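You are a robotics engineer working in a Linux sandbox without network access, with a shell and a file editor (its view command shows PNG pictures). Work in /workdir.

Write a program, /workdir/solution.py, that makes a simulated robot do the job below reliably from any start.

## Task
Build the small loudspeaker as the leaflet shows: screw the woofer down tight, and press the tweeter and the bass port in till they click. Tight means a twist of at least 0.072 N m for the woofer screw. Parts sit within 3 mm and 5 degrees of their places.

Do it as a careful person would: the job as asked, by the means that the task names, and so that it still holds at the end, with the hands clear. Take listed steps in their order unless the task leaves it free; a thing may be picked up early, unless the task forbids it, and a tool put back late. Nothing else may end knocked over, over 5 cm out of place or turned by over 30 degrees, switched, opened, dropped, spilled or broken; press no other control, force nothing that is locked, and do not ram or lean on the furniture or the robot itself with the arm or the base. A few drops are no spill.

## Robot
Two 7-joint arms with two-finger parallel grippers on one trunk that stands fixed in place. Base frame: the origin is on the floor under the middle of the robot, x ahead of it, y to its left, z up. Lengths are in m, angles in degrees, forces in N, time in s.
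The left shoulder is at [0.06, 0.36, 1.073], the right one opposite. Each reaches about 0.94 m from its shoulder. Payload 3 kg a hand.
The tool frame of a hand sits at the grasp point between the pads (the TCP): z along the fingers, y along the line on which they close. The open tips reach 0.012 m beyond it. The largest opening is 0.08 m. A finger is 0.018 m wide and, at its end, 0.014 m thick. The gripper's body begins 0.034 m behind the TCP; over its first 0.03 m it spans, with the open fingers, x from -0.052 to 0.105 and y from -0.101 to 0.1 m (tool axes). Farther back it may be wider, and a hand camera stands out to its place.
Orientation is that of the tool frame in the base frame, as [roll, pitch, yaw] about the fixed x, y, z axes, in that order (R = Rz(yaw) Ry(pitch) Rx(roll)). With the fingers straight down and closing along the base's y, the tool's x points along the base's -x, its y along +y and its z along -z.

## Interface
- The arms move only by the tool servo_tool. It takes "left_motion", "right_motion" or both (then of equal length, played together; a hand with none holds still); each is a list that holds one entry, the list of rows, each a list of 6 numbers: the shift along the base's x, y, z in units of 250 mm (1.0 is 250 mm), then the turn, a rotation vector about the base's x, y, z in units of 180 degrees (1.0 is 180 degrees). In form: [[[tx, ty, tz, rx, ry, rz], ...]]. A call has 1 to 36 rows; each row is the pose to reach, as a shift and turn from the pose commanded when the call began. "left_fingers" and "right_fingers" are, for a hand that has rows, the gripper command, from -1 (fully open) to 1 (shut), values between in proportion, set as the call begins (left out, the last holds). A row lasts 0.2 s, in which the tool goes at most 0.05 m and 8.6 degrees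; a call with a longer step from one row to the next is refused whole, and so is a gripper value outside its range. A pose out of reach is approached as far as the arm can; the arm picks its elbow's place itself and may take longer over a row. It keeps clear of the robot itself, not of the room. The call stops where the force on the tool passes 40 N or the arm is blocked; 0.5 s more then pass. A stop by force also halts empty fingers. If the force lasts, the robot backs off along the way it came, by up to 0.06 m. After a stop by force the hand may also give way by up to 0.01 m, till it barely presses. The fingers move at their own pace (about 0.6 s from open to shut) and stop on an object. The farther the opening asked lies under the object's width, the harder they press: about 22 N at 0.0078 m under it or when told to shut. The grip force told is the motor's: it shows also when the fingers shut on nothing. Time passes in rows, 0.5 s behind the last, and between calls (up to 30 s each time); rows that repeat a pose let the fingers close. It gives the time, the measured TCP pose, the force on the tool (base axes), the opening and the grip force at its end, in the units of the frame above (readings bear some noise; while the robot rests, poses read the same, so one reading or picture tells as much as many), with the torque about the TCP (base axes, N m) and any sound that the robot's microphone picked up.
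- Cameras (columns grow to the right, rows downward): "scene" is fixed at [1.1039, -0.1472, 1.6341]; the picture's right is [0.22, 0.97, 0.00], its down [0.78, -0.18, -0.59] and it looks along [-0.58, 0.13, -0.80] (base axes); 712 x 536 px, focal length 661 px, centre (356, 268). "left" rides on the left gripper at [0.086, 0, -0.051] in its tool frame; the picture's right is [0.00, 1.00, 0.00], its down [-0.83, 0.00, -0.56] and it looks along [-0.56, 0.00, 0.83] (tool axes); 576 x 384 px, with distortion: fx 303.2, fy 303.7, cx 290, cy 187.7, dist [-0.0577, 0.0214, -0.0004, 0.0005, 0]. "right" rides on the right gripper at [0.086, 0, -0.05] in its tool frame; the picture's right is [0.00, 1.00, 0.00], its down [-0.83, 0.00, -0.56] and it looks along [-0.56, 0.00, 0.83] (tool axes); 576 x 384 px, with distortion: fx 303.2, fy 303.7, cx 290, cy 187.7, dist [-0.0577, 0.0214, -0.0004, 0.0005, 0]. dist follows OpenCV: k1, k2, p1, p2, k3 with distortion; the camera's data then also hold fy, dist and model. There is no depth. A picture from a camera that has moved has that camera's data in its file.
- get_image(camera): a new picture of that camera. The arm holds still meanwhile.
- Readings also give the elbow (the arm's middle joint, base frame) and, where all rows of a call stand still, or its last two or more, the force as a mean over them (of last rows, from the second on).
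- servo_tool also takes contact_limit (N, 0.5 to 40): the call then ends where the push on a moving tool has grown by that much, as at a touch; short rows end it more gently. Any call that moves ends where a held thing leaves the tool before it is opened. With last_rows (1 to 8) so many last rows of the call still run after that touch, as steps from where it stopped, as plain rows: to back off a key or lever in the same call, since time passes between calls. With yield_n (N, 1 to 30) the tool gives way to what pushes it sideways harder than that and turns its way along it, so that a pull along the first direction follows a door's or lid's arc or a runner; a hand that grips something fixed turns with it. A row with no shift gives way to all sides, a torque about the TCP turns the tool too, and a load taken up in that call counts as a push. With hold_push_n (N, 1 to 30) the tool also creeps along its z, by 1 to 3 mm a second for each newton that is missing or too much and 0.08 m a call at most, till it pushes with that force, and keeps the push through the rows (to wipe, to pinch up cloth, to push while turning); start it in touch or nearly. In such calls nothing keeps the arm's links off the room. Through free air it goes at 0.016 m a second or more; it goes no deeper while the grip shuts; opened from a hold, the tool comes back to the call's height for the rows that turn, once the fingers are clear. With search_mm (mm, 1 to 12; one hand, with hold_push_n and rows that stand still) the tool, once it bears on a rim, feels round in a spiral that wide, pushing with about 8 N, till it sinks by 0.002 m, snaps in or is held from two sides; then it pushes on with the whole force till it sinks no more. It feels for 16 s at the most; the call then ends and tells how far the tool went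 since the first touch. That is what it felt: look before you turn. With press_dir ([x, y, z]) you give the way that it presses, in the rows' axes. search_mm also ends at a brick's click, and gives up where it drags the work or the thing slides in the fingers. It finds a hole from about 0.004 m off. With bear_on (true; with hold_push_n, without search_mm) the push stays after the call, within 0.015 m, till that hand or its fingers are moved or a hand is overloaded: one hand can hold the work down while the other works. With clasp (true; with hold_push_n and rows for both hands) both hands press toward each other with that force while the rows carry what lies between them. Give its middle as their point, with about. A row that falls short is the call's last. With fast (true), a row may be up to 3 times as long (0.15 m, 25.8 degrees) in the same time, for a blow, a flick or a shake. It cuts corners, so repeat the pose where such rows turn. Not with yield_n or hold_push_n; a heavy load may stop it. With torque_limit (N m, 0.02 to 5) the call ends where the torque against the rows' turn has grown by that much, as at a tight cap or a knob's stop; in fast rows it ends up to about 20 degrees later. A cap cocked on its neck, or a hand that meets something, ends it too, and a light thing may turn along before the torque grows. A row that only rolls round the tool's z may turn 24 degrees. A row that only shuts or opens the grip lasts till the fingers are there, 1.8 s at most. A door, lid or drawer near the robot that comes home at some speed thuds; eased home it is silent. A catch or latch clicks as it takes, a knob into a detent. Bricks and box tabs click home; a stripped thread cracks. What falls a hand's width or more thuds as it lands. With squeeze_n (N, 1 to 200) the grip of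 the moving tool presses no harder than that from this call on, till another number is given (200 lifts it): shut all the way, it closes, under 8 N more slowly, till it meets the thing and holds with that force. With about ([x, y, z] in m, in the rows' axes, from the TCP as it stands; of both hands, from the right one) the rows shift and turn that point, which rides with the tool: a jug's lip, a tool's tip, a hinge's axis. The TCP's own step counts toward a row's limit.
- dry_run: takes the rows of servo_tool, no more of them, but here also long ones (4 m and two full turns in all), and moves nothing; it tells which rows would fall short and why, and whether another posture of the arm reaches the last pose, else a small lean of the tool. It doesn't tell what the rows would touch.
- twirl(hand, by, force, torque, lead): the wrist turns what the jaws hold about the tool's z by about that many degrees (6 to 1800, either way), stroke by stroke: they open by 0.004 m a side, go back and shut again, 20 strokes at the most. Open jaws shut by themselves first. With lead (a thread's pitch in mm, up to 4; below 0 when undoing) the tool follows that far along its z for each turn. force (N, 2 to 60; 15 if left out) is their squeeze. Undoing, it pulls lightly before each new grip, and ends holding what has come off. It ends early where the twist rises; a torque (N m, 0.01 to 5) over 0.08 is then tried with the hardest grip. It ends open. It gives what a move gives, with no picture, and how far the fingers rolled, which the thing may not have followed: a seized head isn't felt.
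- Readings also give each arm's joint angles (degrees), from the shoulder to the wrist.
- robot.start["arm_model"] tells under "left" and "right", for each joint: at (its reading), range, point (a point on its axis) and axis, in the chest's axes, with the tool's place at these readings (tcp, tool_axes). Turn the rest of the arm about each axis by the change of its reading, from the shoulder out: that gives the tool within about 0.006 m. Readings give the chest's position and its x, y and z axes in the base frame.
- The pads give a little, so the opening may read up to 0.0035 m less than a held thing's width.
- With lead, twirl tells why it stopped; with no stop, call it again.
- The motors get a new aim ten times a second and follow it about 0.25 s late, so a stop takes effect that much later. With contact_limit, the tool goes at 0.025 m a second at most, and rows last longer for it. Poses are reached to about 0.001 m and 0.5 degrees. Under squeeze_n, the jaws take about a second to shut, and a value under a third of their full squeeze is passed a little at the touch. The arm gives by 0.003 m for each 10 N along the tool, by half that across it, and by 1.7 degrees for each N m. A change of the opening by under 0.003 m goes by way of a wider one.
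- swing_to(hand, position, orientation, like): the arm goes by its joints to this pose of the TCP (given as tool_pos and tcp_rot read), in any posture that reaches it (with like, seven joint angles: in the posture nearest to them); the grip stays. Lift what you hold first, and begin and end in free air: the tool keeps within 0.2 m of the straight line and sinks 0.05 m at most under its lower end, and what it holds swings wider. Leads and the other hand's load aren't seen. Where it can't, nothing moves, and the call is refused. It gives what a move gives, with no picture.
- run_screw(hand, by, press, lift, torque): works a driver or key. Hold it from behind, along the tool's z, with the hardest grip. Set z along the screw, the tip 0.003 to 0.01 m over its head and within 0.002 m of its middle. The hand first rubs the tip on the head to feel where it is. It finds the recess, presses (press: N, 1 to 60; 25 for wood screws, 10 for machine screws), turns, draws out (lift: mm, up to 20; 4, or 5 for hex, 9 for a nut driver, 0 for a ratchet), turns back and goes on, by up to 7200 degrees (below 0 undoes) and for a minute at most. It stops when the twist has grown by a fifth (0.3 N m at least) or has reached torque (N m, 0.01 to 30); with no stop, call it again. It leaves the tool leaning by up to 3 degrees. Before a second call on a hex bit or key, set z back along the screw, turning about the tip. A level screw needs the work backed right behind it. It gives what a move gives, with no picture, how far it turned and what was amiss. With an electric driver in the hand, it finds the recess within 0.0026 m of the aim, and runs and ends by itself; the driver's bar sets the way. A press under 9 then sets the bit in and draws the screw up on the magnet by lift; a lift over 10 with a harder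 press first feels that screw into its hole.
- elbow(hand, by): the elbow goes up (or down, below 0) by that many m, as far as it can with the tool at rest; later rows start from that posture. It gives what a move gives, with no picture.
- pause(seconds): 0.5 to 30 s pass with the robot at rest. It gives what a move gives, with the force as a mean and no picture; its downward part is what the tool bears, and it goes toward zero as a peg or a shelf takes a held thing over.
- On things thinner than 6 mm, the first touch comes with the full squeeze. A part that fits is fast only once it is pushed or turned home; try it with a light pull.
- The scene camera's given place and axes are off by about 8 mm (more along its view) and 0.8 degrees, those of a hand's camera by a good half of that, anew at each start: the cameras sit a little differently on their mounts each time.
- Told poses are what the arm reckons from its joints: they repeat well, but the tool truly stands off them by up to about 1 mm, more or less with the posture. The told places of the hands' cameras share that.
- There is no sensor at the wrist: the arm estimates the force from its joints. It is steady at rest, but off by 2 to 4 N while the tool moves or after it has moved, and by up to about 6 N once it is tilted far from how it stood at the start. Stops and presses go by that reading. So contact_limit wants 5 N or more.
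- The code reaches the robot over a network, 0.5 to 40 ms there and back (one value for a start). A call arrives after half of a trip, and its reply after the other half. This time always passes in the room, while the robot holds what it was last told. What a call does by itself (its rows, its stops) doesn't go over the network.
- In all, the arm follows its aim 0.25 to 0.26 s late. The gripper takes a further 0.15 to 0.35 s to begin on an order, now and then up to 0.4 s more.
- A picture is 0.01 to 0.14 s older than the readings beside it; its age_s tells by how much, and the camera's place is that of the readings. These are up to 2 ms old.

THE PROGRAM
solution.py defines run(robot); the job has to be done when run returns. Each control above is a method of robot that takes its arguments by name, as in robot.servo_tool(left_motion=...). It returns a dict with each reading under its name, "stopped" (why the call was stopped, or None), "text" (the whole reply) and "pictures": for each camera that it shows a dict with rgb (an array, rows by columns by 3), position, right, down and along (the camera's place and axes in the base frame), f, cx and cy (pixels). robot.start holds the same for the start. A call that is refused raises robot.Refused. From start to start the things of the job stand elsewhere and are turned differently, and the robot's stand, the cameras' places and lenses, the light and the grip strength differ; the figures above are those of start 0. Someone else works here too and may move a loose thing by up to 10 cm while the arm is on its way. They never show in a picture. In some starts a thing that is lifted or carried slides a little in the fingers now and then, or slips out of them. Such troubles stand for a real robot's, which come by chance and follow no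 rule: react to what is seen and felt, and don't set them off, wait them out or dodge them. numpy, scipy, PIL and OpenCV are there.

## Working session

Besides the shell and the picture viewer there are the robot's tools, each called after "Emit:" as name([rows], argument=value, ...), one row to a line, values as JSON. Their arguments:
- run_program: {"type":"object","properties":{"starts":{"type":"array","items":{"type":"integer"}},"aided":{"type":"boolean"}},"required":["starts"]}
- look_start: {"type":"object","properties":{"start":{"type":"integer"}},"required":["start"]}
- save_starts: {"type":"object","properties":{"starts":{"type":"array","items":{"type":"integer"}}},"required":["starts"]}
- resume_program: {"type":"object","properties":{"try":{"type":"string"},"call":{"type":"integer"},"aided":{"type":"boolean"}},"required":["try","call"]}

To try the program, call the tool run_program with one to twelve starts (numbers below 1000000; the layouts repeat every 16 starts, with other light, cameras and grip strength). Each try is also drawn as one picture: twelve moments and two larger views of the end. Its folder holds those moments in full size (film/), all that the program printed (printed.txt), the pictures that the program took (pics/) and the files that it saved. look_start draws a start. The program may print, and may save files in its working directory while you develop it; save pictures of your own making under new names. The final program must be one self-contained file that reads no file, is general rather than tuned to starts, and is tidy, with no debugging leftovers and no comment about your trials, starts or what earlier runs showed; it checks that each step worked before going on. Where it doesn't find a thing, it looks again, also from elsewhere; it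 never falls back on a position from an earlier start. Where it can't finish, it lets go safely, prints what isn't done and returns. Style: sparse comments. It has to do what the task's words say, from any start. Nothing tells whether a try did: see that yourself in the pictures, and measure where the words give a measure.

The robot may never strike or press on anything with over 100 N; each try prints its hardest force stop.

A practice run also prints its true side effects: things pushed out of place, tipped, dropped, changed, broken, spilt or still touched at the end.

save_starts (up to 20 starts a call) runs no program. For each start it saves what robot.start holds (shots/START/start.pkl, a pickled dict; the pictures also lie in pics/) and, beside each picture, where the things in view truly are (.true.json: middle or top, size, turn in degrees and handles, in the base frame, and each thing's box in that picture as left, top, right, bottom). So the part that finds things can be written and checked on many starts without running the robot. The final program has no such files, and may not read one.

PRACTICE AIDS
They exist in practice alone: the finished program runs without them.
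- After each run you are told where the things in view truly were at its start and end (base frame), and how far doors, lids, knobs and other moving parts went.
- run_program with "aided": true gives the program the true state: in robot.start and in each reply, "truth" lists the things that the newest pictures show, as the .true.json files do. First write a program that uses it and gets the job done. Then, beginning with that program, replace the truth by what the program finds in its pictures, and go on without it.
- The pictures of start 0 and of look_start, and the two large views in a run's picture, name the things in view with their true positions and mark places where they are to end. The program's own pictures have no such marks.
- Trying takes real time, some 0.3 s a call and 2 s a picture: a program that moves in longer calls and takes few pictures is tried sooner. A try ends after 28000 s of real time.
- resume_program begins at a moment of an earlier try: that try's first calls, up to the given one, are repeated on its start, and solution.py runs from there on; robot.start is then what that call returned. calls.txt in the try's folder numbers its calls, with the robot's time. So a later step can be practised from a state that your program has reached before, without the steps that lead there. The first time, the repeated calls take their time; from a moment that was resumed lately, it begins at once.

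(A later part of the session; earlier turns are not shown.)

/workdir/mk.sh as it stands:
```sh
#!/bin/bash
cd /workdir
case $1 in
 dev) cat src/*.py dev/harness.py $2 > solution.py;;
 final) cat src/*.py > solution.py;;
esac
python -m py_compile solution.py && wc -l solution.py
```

```bash
cd /workdir && cat src/d4_bench.py; cat dev/harness.py; cat dev/fumble.py
```

```text
# ---------------------------------------------------------------- the map of the table

@dataclass(frozen=True)
class Seat:
    """A part's place in the cabinet (mm): its foot when home, how much higher it first rests, and the hole's mouth."""
    kind: str
    foot: tuple
    proud: float
    mouth: float

    def at(self, above=0.0):
        return np.add(self.foot, UP * above) * MM

    @property
    def depth(self):
        return (self.mouth - self.foot[2] - self.proud) * MM


WOOFER = Seat('woofer', (0, 0, 66), 0, 100)
SCREWS = [Seat('screw', (x, y, 87), 5, 103) for x, y in ((-31, -31), (31, 31), (-31, 31), (31, -31))]
TWEETER = Seat('tweeter', (0, 67.5, 85), 1, 100)
PORT = Seat('port', (0, -67.5, 40), 1, 100)
SEATS = [WOOFER, *SCREWS, TWEETER, PORT]
HOLSTER = np.array([0, 0, 6]) * MM
PARTS = ('woofer', 'port', 'tweeter', 'screw')
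HEAVY = ('cabinet', 'stand')


class Bench:
    def __init__(self):
        self.things, self.doubts = [], []
        self.filled, self.fast = set(), set()
        self.table = Thing('table', np.array([1.02, 0, TABLE]))
        self.corners, self.floor = None, np.zeros((0, 2), np.float32)

    def all(self, kind):
        return [thing for thing in self.things if thing.kind == kind]

    def one(self, kind):
        if not self.all(kind):
            raise Trouble('the %s is not in sight' % kind)
        return self.all(kind)[0]

    def lacking(self, kind, held):
        """How many parts of a kind are neither in the cabinet, nor on the map, nor among the held kinds."""
        empty = [seat for seat in SEATS if seat.kind == kind and seat not in self.filled]
        return max(0, len(empty) - len(self.all(kind)) - held.count(kind))

    def rider(self, seat):
        cabinet = self.one('cabinet')
        return Thing(seat.kind, cabinet.world(seat.at(seat.proud * (seat not in self.fast))), cabinet.R)

    def train(self, base):
        """A heavy thing and what moves with it; the last of them is its handle."""
        return [base] + [driver for driver in self.all('driver') if base.kind == 'stand' and driver.upright]

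    def slid(self, base, goal):
        return [thing.within(base.p, base.R).carried(goal.p, goal.R) for thing in self.train(base)]

    def others(self, *without):
        """What may hide a thing or show behind it."""
        seats = [seat for seat in SEATS if seat in self.filled and seat not in without]
        return [thing for thing in self.things if thing.kind in LOOKS and thing not in without] + [
            self.rider(seat) for seat in seats]

    def obstacles(self, *without):
        """All but the table; the parts in the cabinet go with it."""
        seats = SEATS if any(thing.kind == 'cabinet' for thing in without) else ()
        return self.others(*without, *seats) + self.all('wall') + [thing for _, thing in self.doubts]

    def room(self, points):
        """How far the points keep inside the part of the table that is in use."""
        return min(min(cv2.pointPolygonTest(self.floor, tuple(point), True) for point in points[:, :2]) + 0.025,
                   (points[:, :2] - self.corners[0]).min(), (self.corners[1] - points[:, :2]).min())

    def find_cabinet(self, views):
        riders = [self.rider(seat) for seat in self.filled]
        fits = [near(cabinet, views, riders, 8, (-3, 0, 3)) for cabinet in self.all('cabinet')]
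        share, cabinet = best(search('cabinet', views, [], TABLE, 1, 1, fits) or [(0, None)])
        if share < LIKELY:
            raise Trouble('the cabinet is not in sight')
        ways = [refine(spun(cabinet, angle), views, riders, spread_of(3, 3, 3, 0, 0, 2)) for angle in (0, 180)]
        if self.filled:
            ways = [(thing.R[:, 0] @ self.one('cabinet').R[:, 0], thing) for _, thing in ways]
        cabinet = best(ways)[1]
        return replace(cabinet, p=np.r_[cabinet.p[:2], TABLE])

    def align(self, views):
        """Takes up each view's own small error by shifting it till the cabinet shows where the map has it."""
        cabinet = self.one('cabinet')
        for view in views:
            share, seen = refine(cabinet, [view], self.others(cabinet), spread_of(3, 3, 0, 0, 0, 1), width=4)
            if share > SURE:
                view.eye = view.eye + cabinet.p - seen.p

    def map_large(self, views, held):
        """Finds all but the parts anew; held lists the kinds that are in a hand."""
        cabinet, before = self.find_cabinet(views), self.things
        self.things, self.doubts = [cabinet], []
        self.align(views)
        for kind in ('leaflet', 'stand', 'driver', 'block', 'rack', 'hand driver'):
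            if kind in held:
                continue
            fits = [self.in_stand(views)] if kind == 'driver' and self.all('stand') else []
            if not fits or fits[0][0] < LIKELY:
                fits = search(kind, views, self.others(), TABLE, 1 if kind == 'leaflet' else self.on_table())
            self.things += [thing for share, thing in fits[:1] if share > LIKELY] or [
                thing for thing in before if thing.kind == kind and kind not in GRIPS]
            if kind == 'leaflet':
                self.corners = table_top(views, self.others())
        back = max([0.44] + [thing.bounds()[1][1] - 0.17 for thing in self.all('leaflet')])
        self.things.append(Thing('wall', np.array([0, back + 0.07, TABLE])))

    def on_table(self):
        return ((FIELD > self.corners[0] - 0.005) & (FIELD < self.corners[1])).all(-1)

    def in_stand(self, views):
        stand = self.one('stand')
        return near(Thing('driver', stand.world(HOLSTER), stand.R), views, self.others(), 3, range(0, 360, 15))

    def search_part(self, kind, views, region, count, guesses):
        """Fits of parts on the table or on the cabinet, best first; one counts more that stands where it stood."""
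        known = self.others()
        top = (self.one('cabinet').distance(level_at(TABLE + 0.01).reshape(-1, 3)) < 0).reshape(region.shape)
        fits = [weighed(near(guess, views, known, 3), views, known) for guess in guesses if guess.kind == kind]
        fits = [(share + 0.1 * (share > 0.2), thing) for share, thing in fits]
        for level, where in ((TABLE, region & ~top), (TABLE + 0.1, region & top)):
            fits = search(kind, views, known, level, where, count, fits)
        return [fit for fit in fits if (centre(fit[1])[:2] > self.corners[0] - 3 * MM).all()]

    def map_parts(self, views, before, held, sure):
        """Finds the loose parts; those that are not sure enough, and fallen screws, become doubts."""
        region = self.on_table() & (length(FIELD - self.one('cabinet').p[:2]) < 0.4)
        for kind in PARTS:
            count = self.lacking(kind, held)
            fits = self.search_part(kind, views, region, count, before)[:count + 5] if count else []
            self.things += [thing for share, thing in fits[:count] if share > sure and (stands(thing) or kind != 'screw')]
            if self.lacking(kind, held):
                self.doubts += [(share, thing) for share, thing in fits if share > 0.18 and thing not in self.things]
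        outlines = [thing.outline()[:, :2] for thing in self.others()]
        self.floor = cv2.convexHull(np.float32(np.vstack([self.floor, *outlines])))[:, 0]

    def search_near(self, doubt, views):
        """The best fit, if any, that close views give at or near a doubtful part."""
        return self.search_part(doubt.kind, views, length(FIELD - centre(doubt)[:2]) < 0.02, 1, [])[:1]

    def in_seat(self, seat, views):
        """How well a part shows at a seat, and where it is."""
        rider, others = self.rider(seat), self.others(seat)
        turns = [(0, 0, 0)]
        if seat is WOOFER:
            turns += [(0, 0, yaw) for yaw in span(42, 6)]
        elif seat in SCREWS and seat not in self.fast:
            turns += [turn(way) @ [12, 0, 0] for way in range(0, 360, 45)]
        starts = [nudged(rider, spread_of(0, 0, 0, *by), rider.world(UP * seat.depth), np.eye(3)) for by in turns]
        start = best([slide(start, views, others, changes_of(z=span(1))) for start in starts], 0.05)[1]
        return track(start, views, others, spread_of(0.7, 0.7, 1.5, 1, 1, 2), changes_of(z=range(-5, 11)))

    def check_seat(self, seat, views):
        """Notes whether a seat is filled; a part that sits askew in it counts as loose."""
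        share, part = self.in_seat(seat, views)
        rider = self.rider(seat)
        off = part.within(rider.p, rider.R)
        if share > (FAIR if seat in SCREWS and len(views) > 1 else SURE):
            beside = length(off.world(UP * seat.depth)[:2]) > 3 * MM
            if beside or off.p[2] > 3 * MM or seat is WOOFER and abs(off.yaw) > 2.5:
                self.things.append(part)
            else:
                self.filled.add(seat)

    def locate(self, views, thing, *held):
        """Brings the place of a thing that rests up to date."""
        turning = np.clip(np.degrees(1.5 * MM / LOOKS[thing.kind].radius), 2, 6)
        changes = changes_of(span(7), span(7), yaw=span(9 * (thing.kind == 'stand'), 3))
        share, seen = track(thing, views, self.others(thing) + list(held), spread_of(1.5, 1.5, 0, 0, 0, turning),
                            changes, (centre(thing), np.eye(3)))
        if share < (FAINT if not thing.upright else LIKELY if thing.kind in ('screw', 'cabinet') else FAIR):
            raise Trouble('the %s is not where it was seen' % thing.kind)
        thing.p, thing.R = seen.p, seen.R


import pickle, sys, traceback, copy
np.set_printoptions(precision=1, suppress=True, linewidth=200)
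KIND={'loudspeaker cabinet':'cabinet','woofer':'woofer','tweeter':'tweeter','bass port':'port','woofer screw':'screw','yellow screwdriver block':'stand','woofer screw block':'block','electric cross screwdriver':'driver'}
MID={'cabinet':.05,'woofer':.023,'tweeter':.0125,'port':.0325,'screw':.01,'stand':.035,'block':.012,'driver':.153}
class Recorder:
    def __init__(s,robot): s._r=robot; s.start=robot.start; s.Refused=robot.Refused; s.n=0; s.k=0; s.job=None; s.truth=[]
    def __getattr__(s,name):
        f=getattr(s._r,name)
        def call(**kw):
            o=f(**kw); s.k+=1; s.truth=o.get('truth') or s.truth
            fr=sys._getframe(1); names=[]
            while fr and fr.f_code.co_name not in('run','advance'): names.append(fr.f_code.co_name); fr=fr.f_back
            tag='<'.join(n for n in names if n not in('servo','view','build','<lambda>','wrapped','attempt','go','view_among'))
            extra=[x[:150] for x in o['text'].split('\n') if x.startswith(('heard','stopped','row','left hand','right hand')) or 'short' in x]
            extra=['touch' if 'as much as was asked' in x else x for x in extra]
            side=kw.get('hand') or ('left' if 'left_motion' in kw else 'right')
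            if name=='get_image':
                s.n+=1; j=s.job
                pickle.dump({'pic':o['pictures'][kw['camera']],'side':kw['camera'],'tag':tag,'call':s.k,'last':{k:v for k,v in {**j.readings,**o}.items() if k not in('pictures','arm_model')},'state':state(j)},open('p%03d.pkl'%s.n,'wb'))
                LOG.write('%d pic %d %s %s\n'%(s.k,s.n,kw['camera'],tag))
            else: LOG.write('%d t%s %s %s %s %s w%s F%s q%s %s\n'%(s.k,o['t'],side[0],tag,o[side+'_tool_pos'],o[side+'_tcp_rot'],o[side+'_grip_width'],o[side+'_wrist_force'],[round(x) for x in o[side+'_joint angles']],extra or ''))
            if set(extra)-{'touch','heard: snap'}: print('  call',s.k,tag[:30],[x[:90] for x in extra])
            LOG.flush()
            return o
        return call
def flat(t): return t and (t.kind,t.p.copy(),t.R.copy())
def state(j):
    b=j.bench; ix=lambda S:sorted(SEATS.index(x) for x in S)
    return dict(things=[flat(t) for t in b.things],filled=ix(b.filled),fast=ix(b.fast),tried=ix(j.tried),corners=b.corners,floor=b.floor,held=[flat(a.held) for a in j.arms],pinch=[a.pinch for a in j.arms],
        mounts=[a.mount.copy() for a in j.arms],homes={k:flat(t) for k,t in j.homes.items()},flags={k:getattr(j,k) for k in('calibrated','failures','mapped','checked','checks')})
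def restore(j,d):
    b=j.bench; T=lambda t:t and Thing(*t); b.things=[T(t) for t in d['things']]; b.corners,b.floor=d['corners'],d['floor']
    b.filled,b.fast,j.tried=({SEATS[i] for i in d[k]} for k in('filled','fast','tried')); j.homes={k:T(t) for k,t in d['homes'].items()}
    for a,h,p,m in zip(j.arms,d['held'],d['pinch'],d['mounts']): a.held,a.pinch=T(h),p; a.mount[:]=m
    for k,v in d['flags'].items(): setattr(j,k,v)
def err(t):
    c=[x for x in REC.truth if KIND.get(x['name'])==t.kind]
    if not c: return '%s at %s tilt %.0f'%(t.kind,t.p*1000,t.tilt)
    m=t.world([0,0,MID[t.kind]]); x=min(c,key=lambda x:length(np.array(x['centre'])-m)); per={'woofer':90,'driver':180}.get(t.kind,180)
    return '%s err %s yaw %.1f tilt %.1f/%s'%(t.kind,(m-x['centre'])*1000,(t.yaw-x['yaw']+per/2)%per-per/2,t.tilt,x.get('tilt',0))
def note(*a): LOG.write('   # '+' '.join(map(str,a))+'\n'); LOG.flush()
def spy(owner,name,after):
    f=getattr(owner,name) if owner else globals()[name]
    def wrapped(*a,**k):
        try: r=f(*a,**k)
        except Exception as e: note(name,'raised',repr(e),'last share %.2f'%SH[0]); raise
        after(r,*a); return r
    if owner: setattr(owner,name,wrapped)
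    else: globals()[name]=wrapped
SH=[0]
def keep(r,*a): SH[0]=r[0]
def setup(robot):
    global LOG,REC
    LOG=open('log.txt','w'); REC=Recorder(robot); job=REC.job=Job(REC)
    spy(None,'refine',keep); spy(None,'track',keep)
    spy(Bench,'locate',lambda r,b,v,t,*h:note('locate %.2f'%SH[0],err(t)))
    spy(Arm,'see_gripped',lambda r,a,*x:note('gripped %.2f'%SH[0],err(a.load),'hand',a.pose[3:]))
    spy(Arm,'see_held',lambda r,a,*x:note('held %.2f'%SH[0],err(a.load)))
    spy(Bench,'in_seat',lambda r,b,s,v:note('in_seat %.2f'%r[0],err(r[1]),'off',(r[1].p-b.rider(s).p)*1000,'%.1f'%r[1].within(b.rider(s).p,b.rider(s).R).yaw))
    spy(Bench,'map_parts',lambda r,b,*a:note('map',[(t.kind,(t.p[:2]*1000).round().tolist()) for t in b.things],'doubts',[(round(s,2),t.kind,(t.p*1000).round().tolist(),round(t.tilt)) for s,t in b.doubts]))
    spy(Bench,'search_part',lambda r,b,k,v,*a:note('search',k,len(v),[(round(s,2),(t.p*1000).round().tolist(),round(t.tilt)) for s,t in r[:6]]))
    g0=Arm.gauge
    def gauge(a,spot):
        b=a.held.p.copy(); g0(a,spot); note('gauge %.1f'%((a.held.p-b)@(b-EYE)/length(b-EYE)*1000))
    Arm.gauge=gauge
    spy(Handler,'way_to_place',lambda r,*a:note('place',r))
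    spy(Job,'run_down',lambda r,j,a,h:note('run_down',r,'sunk %.1f'%((h[2]-a.load.p[2])*1000)))
    def attempt(self,action,*a):
        try: action(*a); return True
        except Exception as e:
            print('Setback:',repr(e),'call',REC.k,'pic',REC.n,[f.name for f in traceback.extract_tb(e.__traceback__) if f.name not in('wrapped','<lambda>')][2:]); note('SETBACK',repr(e),traceback.format_exc() if not isinstance(e,Trouble) else '')
            if globals().get('STOP_AFTER') is not None and self.failures>=STOP_AFTER: self.failures=99
            return False
    Job.attempt=attempt
    return job
def run(robot):
    job=setup(robot); job.build(); print('calls',REC.k,'t',job.readings['t'])
def resumed(robot,run,pic):
    d=pickle.load(open('/workdir/runs/%s/p%03d.pkl'%(run,pic),'rb')); n=int(run.split('start')[1])
    st=pickle.load(open('/workdir/shots/%d/start.pkl'%n,'rb'))
    for k in('arm_model','chest position'): robot.start.setdefault(k,st[k])
    job=setup(robot); job.readings.update(robot.pause(seconds=.5)); restore(job,d['state']); return job

def fumble(job,plan,only):
    """plan: kind -> how many takes are spoilt; only: words of the steps to do"""
    steps=Job.steps; Job.steps=lambda s:[x for x in steps(s) if any(w in x[0] for w in only)]
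    take=Handler.take; rng=np.random.default_rng(int(abs(REC.start['left_tool_pos'][0])*1e4))
    def spoilt(self,t,g=None):
        if not plan.get(t.kind) or not t.upright: return take(self,t,g)
        plan[t.kind]-=1
        if t.kind=='screw':
            g=grip_for(t); arm,pose=self.approach(t,self.ways_to_take(t,count=6),g); arm.move(pose,step=.01)
            y=axes(pose)[:,1]*rng.choice([-1,1]); arm.move(shifted(pose,y*.011),shifted(pose,y*.014+UP*.03),step=.004)
        else:
            arm=take(self,t); arm.rise(.03); a=rng.uniform(0,6.28); p=arm.pose+[0,0,0,0,35*np.cos(a),25*np.sin(a)]
            if t.kind=='driver': arm.rise(.06); p=arm.pose+[-.02,-.03,0,0,0,0]
            arm.move(p); arm.held=None; arm.fingers(min(.08,arm.opening+.02))
        raise Trouble('FUMBLED')
    Handler.take=spoilt
def run(robot):
    job=setup(robot); fumble(job,dict(PLAN),ONLY); job.build(); print('calls',REC.k,'t',job.readings['t'])
```

```bash
cd /workdir && echo "STOP_AFTER=3" > /tmp/stop3.py && ./mk.sh dev /tmp/stop3.py && cat src/a_geometry.py src/b_planning.py
```

```text
2041 solution.py
"""Builds the small loudspeaker: woofer, its four screws, tweeter and bass port."""
import itertools
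from contextlib import suppress
from dataclasses import dataclass, field, replace

import cv2
import numpy as np
from scipy.optimize import least_squares
from scipy.spatial.transform import Rotation

MM = 0.001
UP = np.array([0.0, 0.0, 1.0])
DOWN = np.diag([-1.0, 1.0, -1.0])
TABLE = 0.73


class Trouble(Exception):
    """A step that did not work."""


class NoWay(Trouble):
    """A move for which there is no room or reach."""


# ---------------------------------------------------------------- shapes

def turn(yaw=0.0, pitch=0.0, roll=0.0):
    return Rotation.from_euler('ZYX', [yaw, pitch, roll], degrees=True).as_matrix()


def axes(pose):
    """Tool axes of poses given as x, y, z, yaw, pitch, roll; all angles nil is straight down."""
    return Rotation.from_euler('ZYX', np.asarray(pose)[..., 3:], degrees=True).as_matrix() @ DOWN


def turn_between(a, b):
    """The rotation vector, in degrees, that takes the axes a to the axes b."""
    return Rotation.from_matrix(b @ a.T).as_rotvec(degrees=True)


def shifted(pose, by):
    return pose + np.concatenate([by, np.zeros(np.shape(by))], -1)


def grid(*ranges):
    return np.array(list(itertools.product(*ranges)), float)


def length(v):
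    return np.linalg.norm(v, axis=-1)


@dataclass
class Solid:
    """An upright box or cylinder in a thing's frame."""
    middle: np.ndarray
    half: np.ndarray
    round: bool

    def distance(self, points):
        x, y, z = np.abs(points - self.middle).T
        q = [np.hypot(x, y) - self.half[0]] if self.round else [x - self.half[0], y - self.half[1]]
        q = np.array(q + [z - self.half[2]])
        return np.sqrt((np.maximum(q, 0) ** 2).sum(0)) + np.minimum(q.max(0), 0)

    def rim(self):
        a, b = (np.linspace(-h, h, int(h / 0.004) + 2) for h in self.half[:2])
        if self.round:
            angles = np.linspace(0, 2 * np.pi, 3 * len(a) + 2, endpoint=False)
            ring = self.half[0] * np.c_[np.cos(angles), np.sin(angles)]
        else:
            ring = np.vstack([grid(a, b[[0, -1]]), grid(a[[0, -1]], b)])
        return self.middle + np.c_[ring, np.zeros(len(ring))]

    def surface(self):
        heights = np.linspace(-1, 1, int(self.half[2] / 0.004) + 2) * self.half[2]
        return np.vstack([self.rim() + UP * z for z in heights])


def box(x, y, low, high, at=(0, 0)):
    return Solid(np.array([*at, (low + high) / 2]) * MM, np.array([x, y, high - low]) * MM / 2, False)


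def cylinder(across, low, high):
    return replace(box(across, across, low, high), round=True)


CORNERS = grid(*[(-1, 1)] * 3)
SOLIDS = {
    'cabinet': [box(110, 200, 0, 100)],
    'woofer': [cylinder(44, 0, 16), cylinder(50, 16, 34), box(74, 74, 34, 37), cylinder(58, 37, 46)],
    'tweeter': [cylinder(29.6, 0, 15), cylinder(42, 15, 25.5)],
    'port': [cylinder(25.2, 0, 60), cylinder(36, 60, 65)],
    'screw': [cylinder(4.8, 0, 16), cylinder(8.5, 16, 20)],
    'driver': [cylinder(6, 0, 90), cylinder(28, 90, 115), box(8, 62, 98, 107), box(42, 42, 115, 220)],
    'stand': [box(105, 70, 0, 70)],
    'block': [box(144, 36, 0, 24)],
    'hand driver': [cylinder(33, 0, 103), cylinder(8, 103, 204)],
    'rack': [box(118, 210, 0, 28), box(118, 206, 28, 140)],
    'leaflet': [box(428, 314, -200, 3, (0, 157))],
    'finger': [box(22, 17, -10, 13, (0, 7.5)), box(24, 28, -45, -6, (0, 18))],
    'table': [box(1400, 2000, -60, 0)],
    'wall': [box(4000, 1000, -1000, 1000, (0, 500))],
}


@dataclass(eq=False)
class Thing:
    kind: str
    p: np.ndarray
    R: np.ndarray = field(default_factory=turn)

    def world(self, points):
        return np.asarray(points) @ self.R.T + self.p

    def distance(self, points):
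        local = (points - self.p) @ self.R
        return np.min([solid.distance(local) for solid in SOLIDS[self.kind]], 0)

    def surface(self):
        return self.world(np.vstack([solid.surface() for solid in SOLIDS[self.kind]]))

    def outline(self):
        """Points round its footprint, a little above the table, as balls."""
        points = self.world(np.vstack([solid.rim() for solid in SOLIDS[self.kind]]))
        return as_balls(points * [1, 1, 0] + UP * (TABLE + 0.012))

    def bounds(self):
        corners = self.world(np.vstack([s.middle + CORNERS * s.half for s in SOLIDS[self.kind]]))
        return corners.min(0), corners.max(0)

    def within(self, p, R):
        """The same thing, told in the frame p, R."""
        return Thing(self.kind, (self.p - p) @ R, R.T @ self.R)

    def carried(self, p, R):
        return Thing(self.kind, R @ self.p + p, R @ self.R)

    @property
    def yaw(self):
        return np.degrees(np.arctan2(self.R[1, 0], self.R[0, 0]))

    @property
    def tilt(self):
        return np.degrees(np.arccos(np.clip(self.R[2, 2], -1, 1)))

    @property
    def upright(self):
        return self.tilt < 15


def clearance(balls, things, far=0.02):
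    """Least gap between sets of balls (..., n, 4) and the things."""
    flat = balls.reshape(-1, 4)
    x, y, z, r = np.ascontiguousarray(flat.T)
    reach = r + far
    gap = np.full(len(flat), far)
    for thing in things:
        low, high = thing.bounds()
        near = np.flatnonzero((z - reach < high[2]) & (x + reach > low[0]) & (x - reach < high[0])
                              & (y + reach > low[1]) & (y - reach < high[1]))
        if len(near):
            gap[near] = np.minimum(gap[near], thing.distance(flat[near, :3]) - r[near])
    return gap.reshape(balls.shape[:-1]).min(-1)


def as_balls(points, radius=0.0):
    return np.concatenate([points, np.broadcast_to(radius, points.shape[:-1])[..., None]], -1)


def posed(balls, poses):
    """Balls of the tool frame at each of the poses."""
    poses = np.atleast_2d(poses)
    return as_balls(balls[:, :3] @ axes(poses).transpose(0, 2, 1) + poses[:, None, :3], balls[:, 3])


def hand_balls(opening):
    w = opening / 2 / MM
    rods = [((6, w + 3, 9), (6, w + 3, -3), 3), ((6, w + 11, 9), (6, w + 11, -3), 3),
            ((5, w + 12, -8), (5, w + 20, -24), 6), ((5, w + 20, -24), (5, w + 20, -32), 6),
            ((12, 4, -43), (12, 94, -43), 8), ((12, 92, -50), (15, 92, -106), 11)]
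    rods = [(np.multiply(a, s), np.multiply(b, s), r) for a, b, r in rods
            for s in itertools.product((-1, 1), (-1, 1), (1,))]
    rods += [((0, -78, -62), (0, 78, -62), 25), ((0, -76, -92), (0, 76, -92), 28),
             ((0, 0, -140), (0, 0, -220), 52), ((0, -70, -132), (0, 70, -132), 25),
             ((30, 0, -84), (80, 0, -70), 12)]
    for y in (-9, 9):
        rods += [((-44, y, -54), (-44, y, -80), 8), ((-44, y, -54), (-26, y, -54), 8),
                 ((80, y, -64), (94, y, -54), 7), ((94, y, -54), (105, y, -70), 7)]
    balls = []
    for a, b, r in rods:
        count = int(length(np.subtract(a, b)) / max(r * 0.8, 4)) + 2
        balls.append(as_balls(np.linspace(a, b, count), r))
    return np.vstack(balls) * MM


# ---------------------------------------------------------------- kinematics

class Chain:
    def __init__(self, model, chest):
        self.rest = np.radians(model['at'])
        self.limits = np.radians(model['range']) + np.radians([4, -4])
        self.points = np.array(model['point']) + chest
        self.axes = np.array(model['axis']) / length(model['axis'])[:, None]
        self.tcp = np.array(model['tcp']) + chest
        self.R = np.array(model['tool_axes']).T

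    def forward(self, q):
        R, t = np.tile(np.eye(3), (len(q), 1, 1)), np.zeros((len(q), 3))
        points, hinges = [], []
        for j, (point, axis) in enumerate(zip(self.points, self.axes)):
            points.append(R @ point + t)
            hinges.append(R @ axis)
            R = R @ Rotation.from_rotvec(np.outer(q[:, j] - self.rest[j], axis)).as_matrix()
            t = points[-1] - R @ point
        return R @ self.tcp + t, R @ self.R, np.stack(points, 1), np.stack(hinges, 1)

    def solve(self, poses, q, pose):
        """Joints that the arm takes on its way from q at pose to each of the poses, and which it reaches.

        It must not stretch out, nor straighten its wrist on the way, which would then flip."""
        q, bent = np.broadcast_to(q, (len(poses), 7)), True
        for share in np.minimum(np.arange(1, 25) / 14, 1):
            aim = pose + (poses - pose) * share
            p, R, points, hinges = self.forward(q)
            error = np.c_[aim[:, :3] - p, 0.3 * Rotation.from_matrix(axes(aim) @ R.transpose(0, 2, 1)).as_rotvec()]
            J = np.concatenate([np.cross(hinges, p[:, None] - points), 0.3 * hinges], 2)
            step = (J @ np.linalg.solve(J.transpose(0, 2, 1) @ J + 3e-4 * np.eye(6), error[..., None]))[..., 0]
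            step *= np.minimum(1, 0.5 / np.abs(step).max(1).clip(1e-9))[:, None]
            q = np.clip(q + step, *self.limits.T)
            bent &= q[:, 5] > np.radians(9)
        return q, bent & (q[:, 3] > np.radians(38)) & (length(error) < 0.7 * MM)

    def balls(self, q):
        _, _, points, hinges = self.forward(q)
        wrist, side = points[:, 5], -np.sign(self.points[0, 1]) * hinges[:, 5]
        back = hinges[:, 4] * np.sign((hinges[:, 4] * (points[:, 3] - wrist)).sum(1))[:, None]
        spots = [(0, 0, 55), (50, 0, 55), (85, 0, 50), (90, 70, 45), (70, 140, 45), (20, 210, 65), (0, 280, 65)]
        centres = [wrist + (a * side + b * back) * MM for a, b, _ in spots] + [points[:, 3], points[:, 2]]
        return as_balls(np.stack(centres, 1), np.array([r for *_, r in spots] + [85, 85]) * MM)


# ---------------------------------------------------------------- planning

@dataclass
class Grip:
    """Where the fingers take a kind of thing (mm) and how far the hand may lean (degrees)."""
    point: tuple
    width: float
    opening: float
    depths: tuple
    pitch: float
    across: tuple = ()
    along: tuple = (0,)
    skew: float = 0


GRIPS = {
    'woofer': Grip((0, 0, 42), 58, 76, (8.5,), 0),
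    'tweeter': Grip((0, 0, 20), 42, 58, (6,), 30),
    'port': Grip((0, 0, 62), 36, 50, (3,), 30),
    'screw': Grip((0, 0, 18), 8.5, 19, (5.5, 8), 50, (), (0, -3.5, 3.5)),
    'driver': Grip((0, 0, 194), 42, 64, (0,), 0, (0, 90)),
    'cabinet': Grip((0, 89.7, 94), 20.5, 30, (3,), 20, (0,)),
}
SIDE_GRIPS = {
    'woofer': Grip((0, 0, 42), 58, 76, (8.5, 10), 50, (0,), (0, -3, 3)),
    'tweeter': Grip((0, 0, 20), 42, 58, (4, 7), 50, (0,), (0, -3, 3)),
    'port': Grip((0, 0, 62), 36, 50, (3, 6), 50, (0,), (0, -3, 3)),
    'screw': Grip((0, 0, 18), 8.5, 19, (9, 10), 30, (0,), (0, -2.5, 2.5, -5, 5)),
    'driver': Grip((0, 0, 175), 42, 64, (0,), 45, (0,)),
}
TAIL_GRIPS = {
    'woofer': Grip((0, 0, 8), 44, 62, (4,), 50),
    'tweeter': Grip((0, 0, 5), 29.6, 46, (6,), 50),
    'port': Grip((0, 0, 8), 25.2, 42, (3,), 50),
    'screw': Grip((0, 0, 4), 4.8, 16, (6,), 50),
}
# For only shifting a fallen part, at whatever angle; its width is then not known.
LOOSE_GRIPS = {
    'woofer': Grip((0, 0, 30), 0, 80, (4, 12), 50, (), (0, -10, 10)),
    'tweeter': Grip((0, 0, 16), 0, 64, (2, 6), 50),
    'port': Grip((0, 0, 31), 0, 80, (2, 8), 50, (), (0, -14, 14)),
    'screw': Grip((0, 0, 12), 0, 32, (9, 10.5), 40, (), (0, -3, 3, -6, 6)),
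}
# A last resort, since a screw that is gripped askew shifts in the fingers.
SKEW_GRIP = replace(GRIPS['screw'], skew=24)
SAFE = 4 * MM
HOVER = np.array([0, 0, 0.03])
EYE = np.array([0.086, 0.0, -0.05])


def grip_for(thing):
    grips = GRIPS if thing.upright else SIDE_GRIPS if thing.tilt < 130 else TAIL_GRIPS
    if thing.kind not in grips:
        raise NoWay('the %s has fallen over' % thing.kind)
    return grips[thing.kind]


def effort(poses):
    return (poses[:, 4] / 40) ** 2 + (poses[:, 5] / 16) ** 2


def heading(thing):
    return thing.yaw if thing.upright else np.degrees(np.arctan2(thing.R[1, 2], thing.R[0, 2]))


def grasps(thing, grip):
    """Poses from which the fingers can close on a thing, and what speaks against each."""
    pitches = [p for p in range(-40, 51, 5) if abs(p) <= grip.pitch]
    rolls = [r for r in range(-24, 25, 8) if abs(r) <= grip.skew]
    yaws = [a + b for a in grip.across for b in (0, 180)] or range(0, 360, 10)
    along, depth, yaw, pitch, roll = grid(grip.along, grip.depths, yaws, pitches, rolls).T
    poses = np.c_[np.tile(thing.world(np.array(grip.point) * MM), (len(yaw), 1)), yaw + heading(thing), pitch, roll]
    R = axes(poses)
    poses = shifted(poses, -(R[:, :, 0] * along[:, None] + R[:, :, 2] * depth[:, None]) * MM)
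    costs = effort(poses) + 0.2 * (depth - grip.depths[0]) + np.abs(along) / max(*grip.along, 1)
    if thing.upright:
        panel_hidden = thing.kind == 'driver' and np.abs(np.sin(np.radians(yaw)))
        return poses, costs + 1.5 * panel_hidden + np.maximum(0, -pitch) / 60
    gap = clearance(posed(hand_balls((grip.width or grip.opening) * MM), poses), [thing])
    if not grip.width:
        fits, costs = gap > 2.5 * MM, costs + 2 * np.abs(np.sin(np.radians(2 * yaw))) + np.abs(np.sin(np.radians(yaw)))
    else:
        lean = np.degrees(np.arccos(np.clip(-R[:, :, 2] @ thing.R[:, 2], -1, 1)))
        fits, costs = (gap > -MM) & (lean < 62 + 120 * (thing.tilt > 130)), costs + lean / 6
    return poses[fits], costs[fits]


def choose(arms, poses, costs, balls, things, grounds, watch=None, hover=HOVER, count=1):
    """The best of the poses that an arm reaches without touching anything: (arm, pose) pairs.

    The hand may come closer to the grounds. The camera must see the point to watch from where it hovers."""
    order = np.argsort(costs, kind='stable')
    found = []
    for start in range(0, len(order), 400):
        chunk = order[start:start + 400]
        if len(found) >= count and costs[chunk[0]] > found[count - 1][0]:
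            break
        for sparse in (7, 1):
            placed = posed(balls[::sparse], poses[chunk])
            gap = np.minimum(clearance(placed, things, 0.012), clearance(placed, grounds) + 2.5 * MM)
            chunk, gap = chunk[gap >= SAFE], gap[gap >= SAFE]
            if not len(chunk):
                break
        if len(chunk) and watch is not None:
            eyes = posed(as_balls(EYE[None]), shifted(poses[chunk], hover))[:, 0, :3]
            seen = clearance(as_balls(np.linspace(watch, eyes, 24, axis=1)), things + grounds) > 3 * MM
            chunk, gap = chunk[seen], gap[seen]
        for arm in arms if len(chunk) else ():
            own = arm.unwound(poses[chunk])
            strain = arm.strain(own, things + grounds)
            total = costs[chunk] + (0.012 - gap) / (3 * MM) + strain + np.abs(own[:, 3] - arm.pose[3]) / 600
            found += [(t, arm, pose) for t, pose in zip(total, own) if np.isfinite(t)]
        found.sort(key=lambda entry: entry[0])
    return [entry[1:] for entry in found[:count]]


def between(a, b, step=0.01, degrees=4.0):
    count = int(max(length(b[:3] - a[:3]) / step, length(b[3:] - a[3:]) / degrees)) + 1
    return np.linspace(a, b, count + 1)[1:]


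def route(arm, goal, balls, things):
    """Corners of the lowest free way to a pose: straight up, across, straight down."""
    start = arm.pose
    middle = (start + goal) / 2
    toward = arm.chain.points[0] - middle[:3]
    detours = [[], [shifted(middle, toward * [0.2, 0.2, 0]) * [1, 1, 1, 1, 0, 0]],
               [shifted(start, toward * [0.25, 0.25, 0])], [shifted(goal, toward * [0.25, 0.25, 0])]]
    for detour in detours:
        for height in np.arange(min(start[2], goal[2], 1.25), 1.26, 0.015):
            corners = [np.r_[c[:2], max(c[2], height), c[3:]] for c in (start, *detour, goal)]
            way = np.vstack([between(a, b) for a, b in zip(corners, corners[1:])])
            if clearance(posed(balls, way), things).min() < 0.012:
                continue
            if np.isfinite(arm.strain(np.vstack([corners, way[::3]]), things)).all():
                return corners + [goal]
    raise NoWay('no free way for the %s arm' % arm.side)


def placings(held, pose, spot, yaws):
    """Tool poses that stand a held thing upright on a spot, turned to each of the yaws."""
    thing = held.carried(pose[:3], axes(pose))
    lean = np.cross(thing.R[:, 2], UP)
    level = Rotation.from_rotvec(lean / max(length(lean), 1e-9) * np.radians(thing.tilt)).as_matrix()
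    upright = replace(thing, R=level @ thing.R)
    R = np.array([turn(yaw - upright.yaw) @ level @ axes(pose) for yaw in yaws])
    return np.c_[spot - R @ held.p, Rotation.from_matrix(R @ DOWN).as_euler('ZYX', degrees=True)]


def viewing(target, distance, yaw, pitch):
    """Tool poses that aim the hand's camera at a point from a distance."""
    distance, yaw, pitch = np.broadcast_arrays(*np.atleast_1d(distance, yaw, pitch))
    poses = np.c_[np.broadcast_to(target, (len(yaw), 3)), yaw, pitch, 0 * yaw]
    offsets = EYE + np.outer(distance, [-0.56, 0, 0.83])
    return shifted(poses, -np.einsum('nij,nj->ni', axes(poses), offsets))
```

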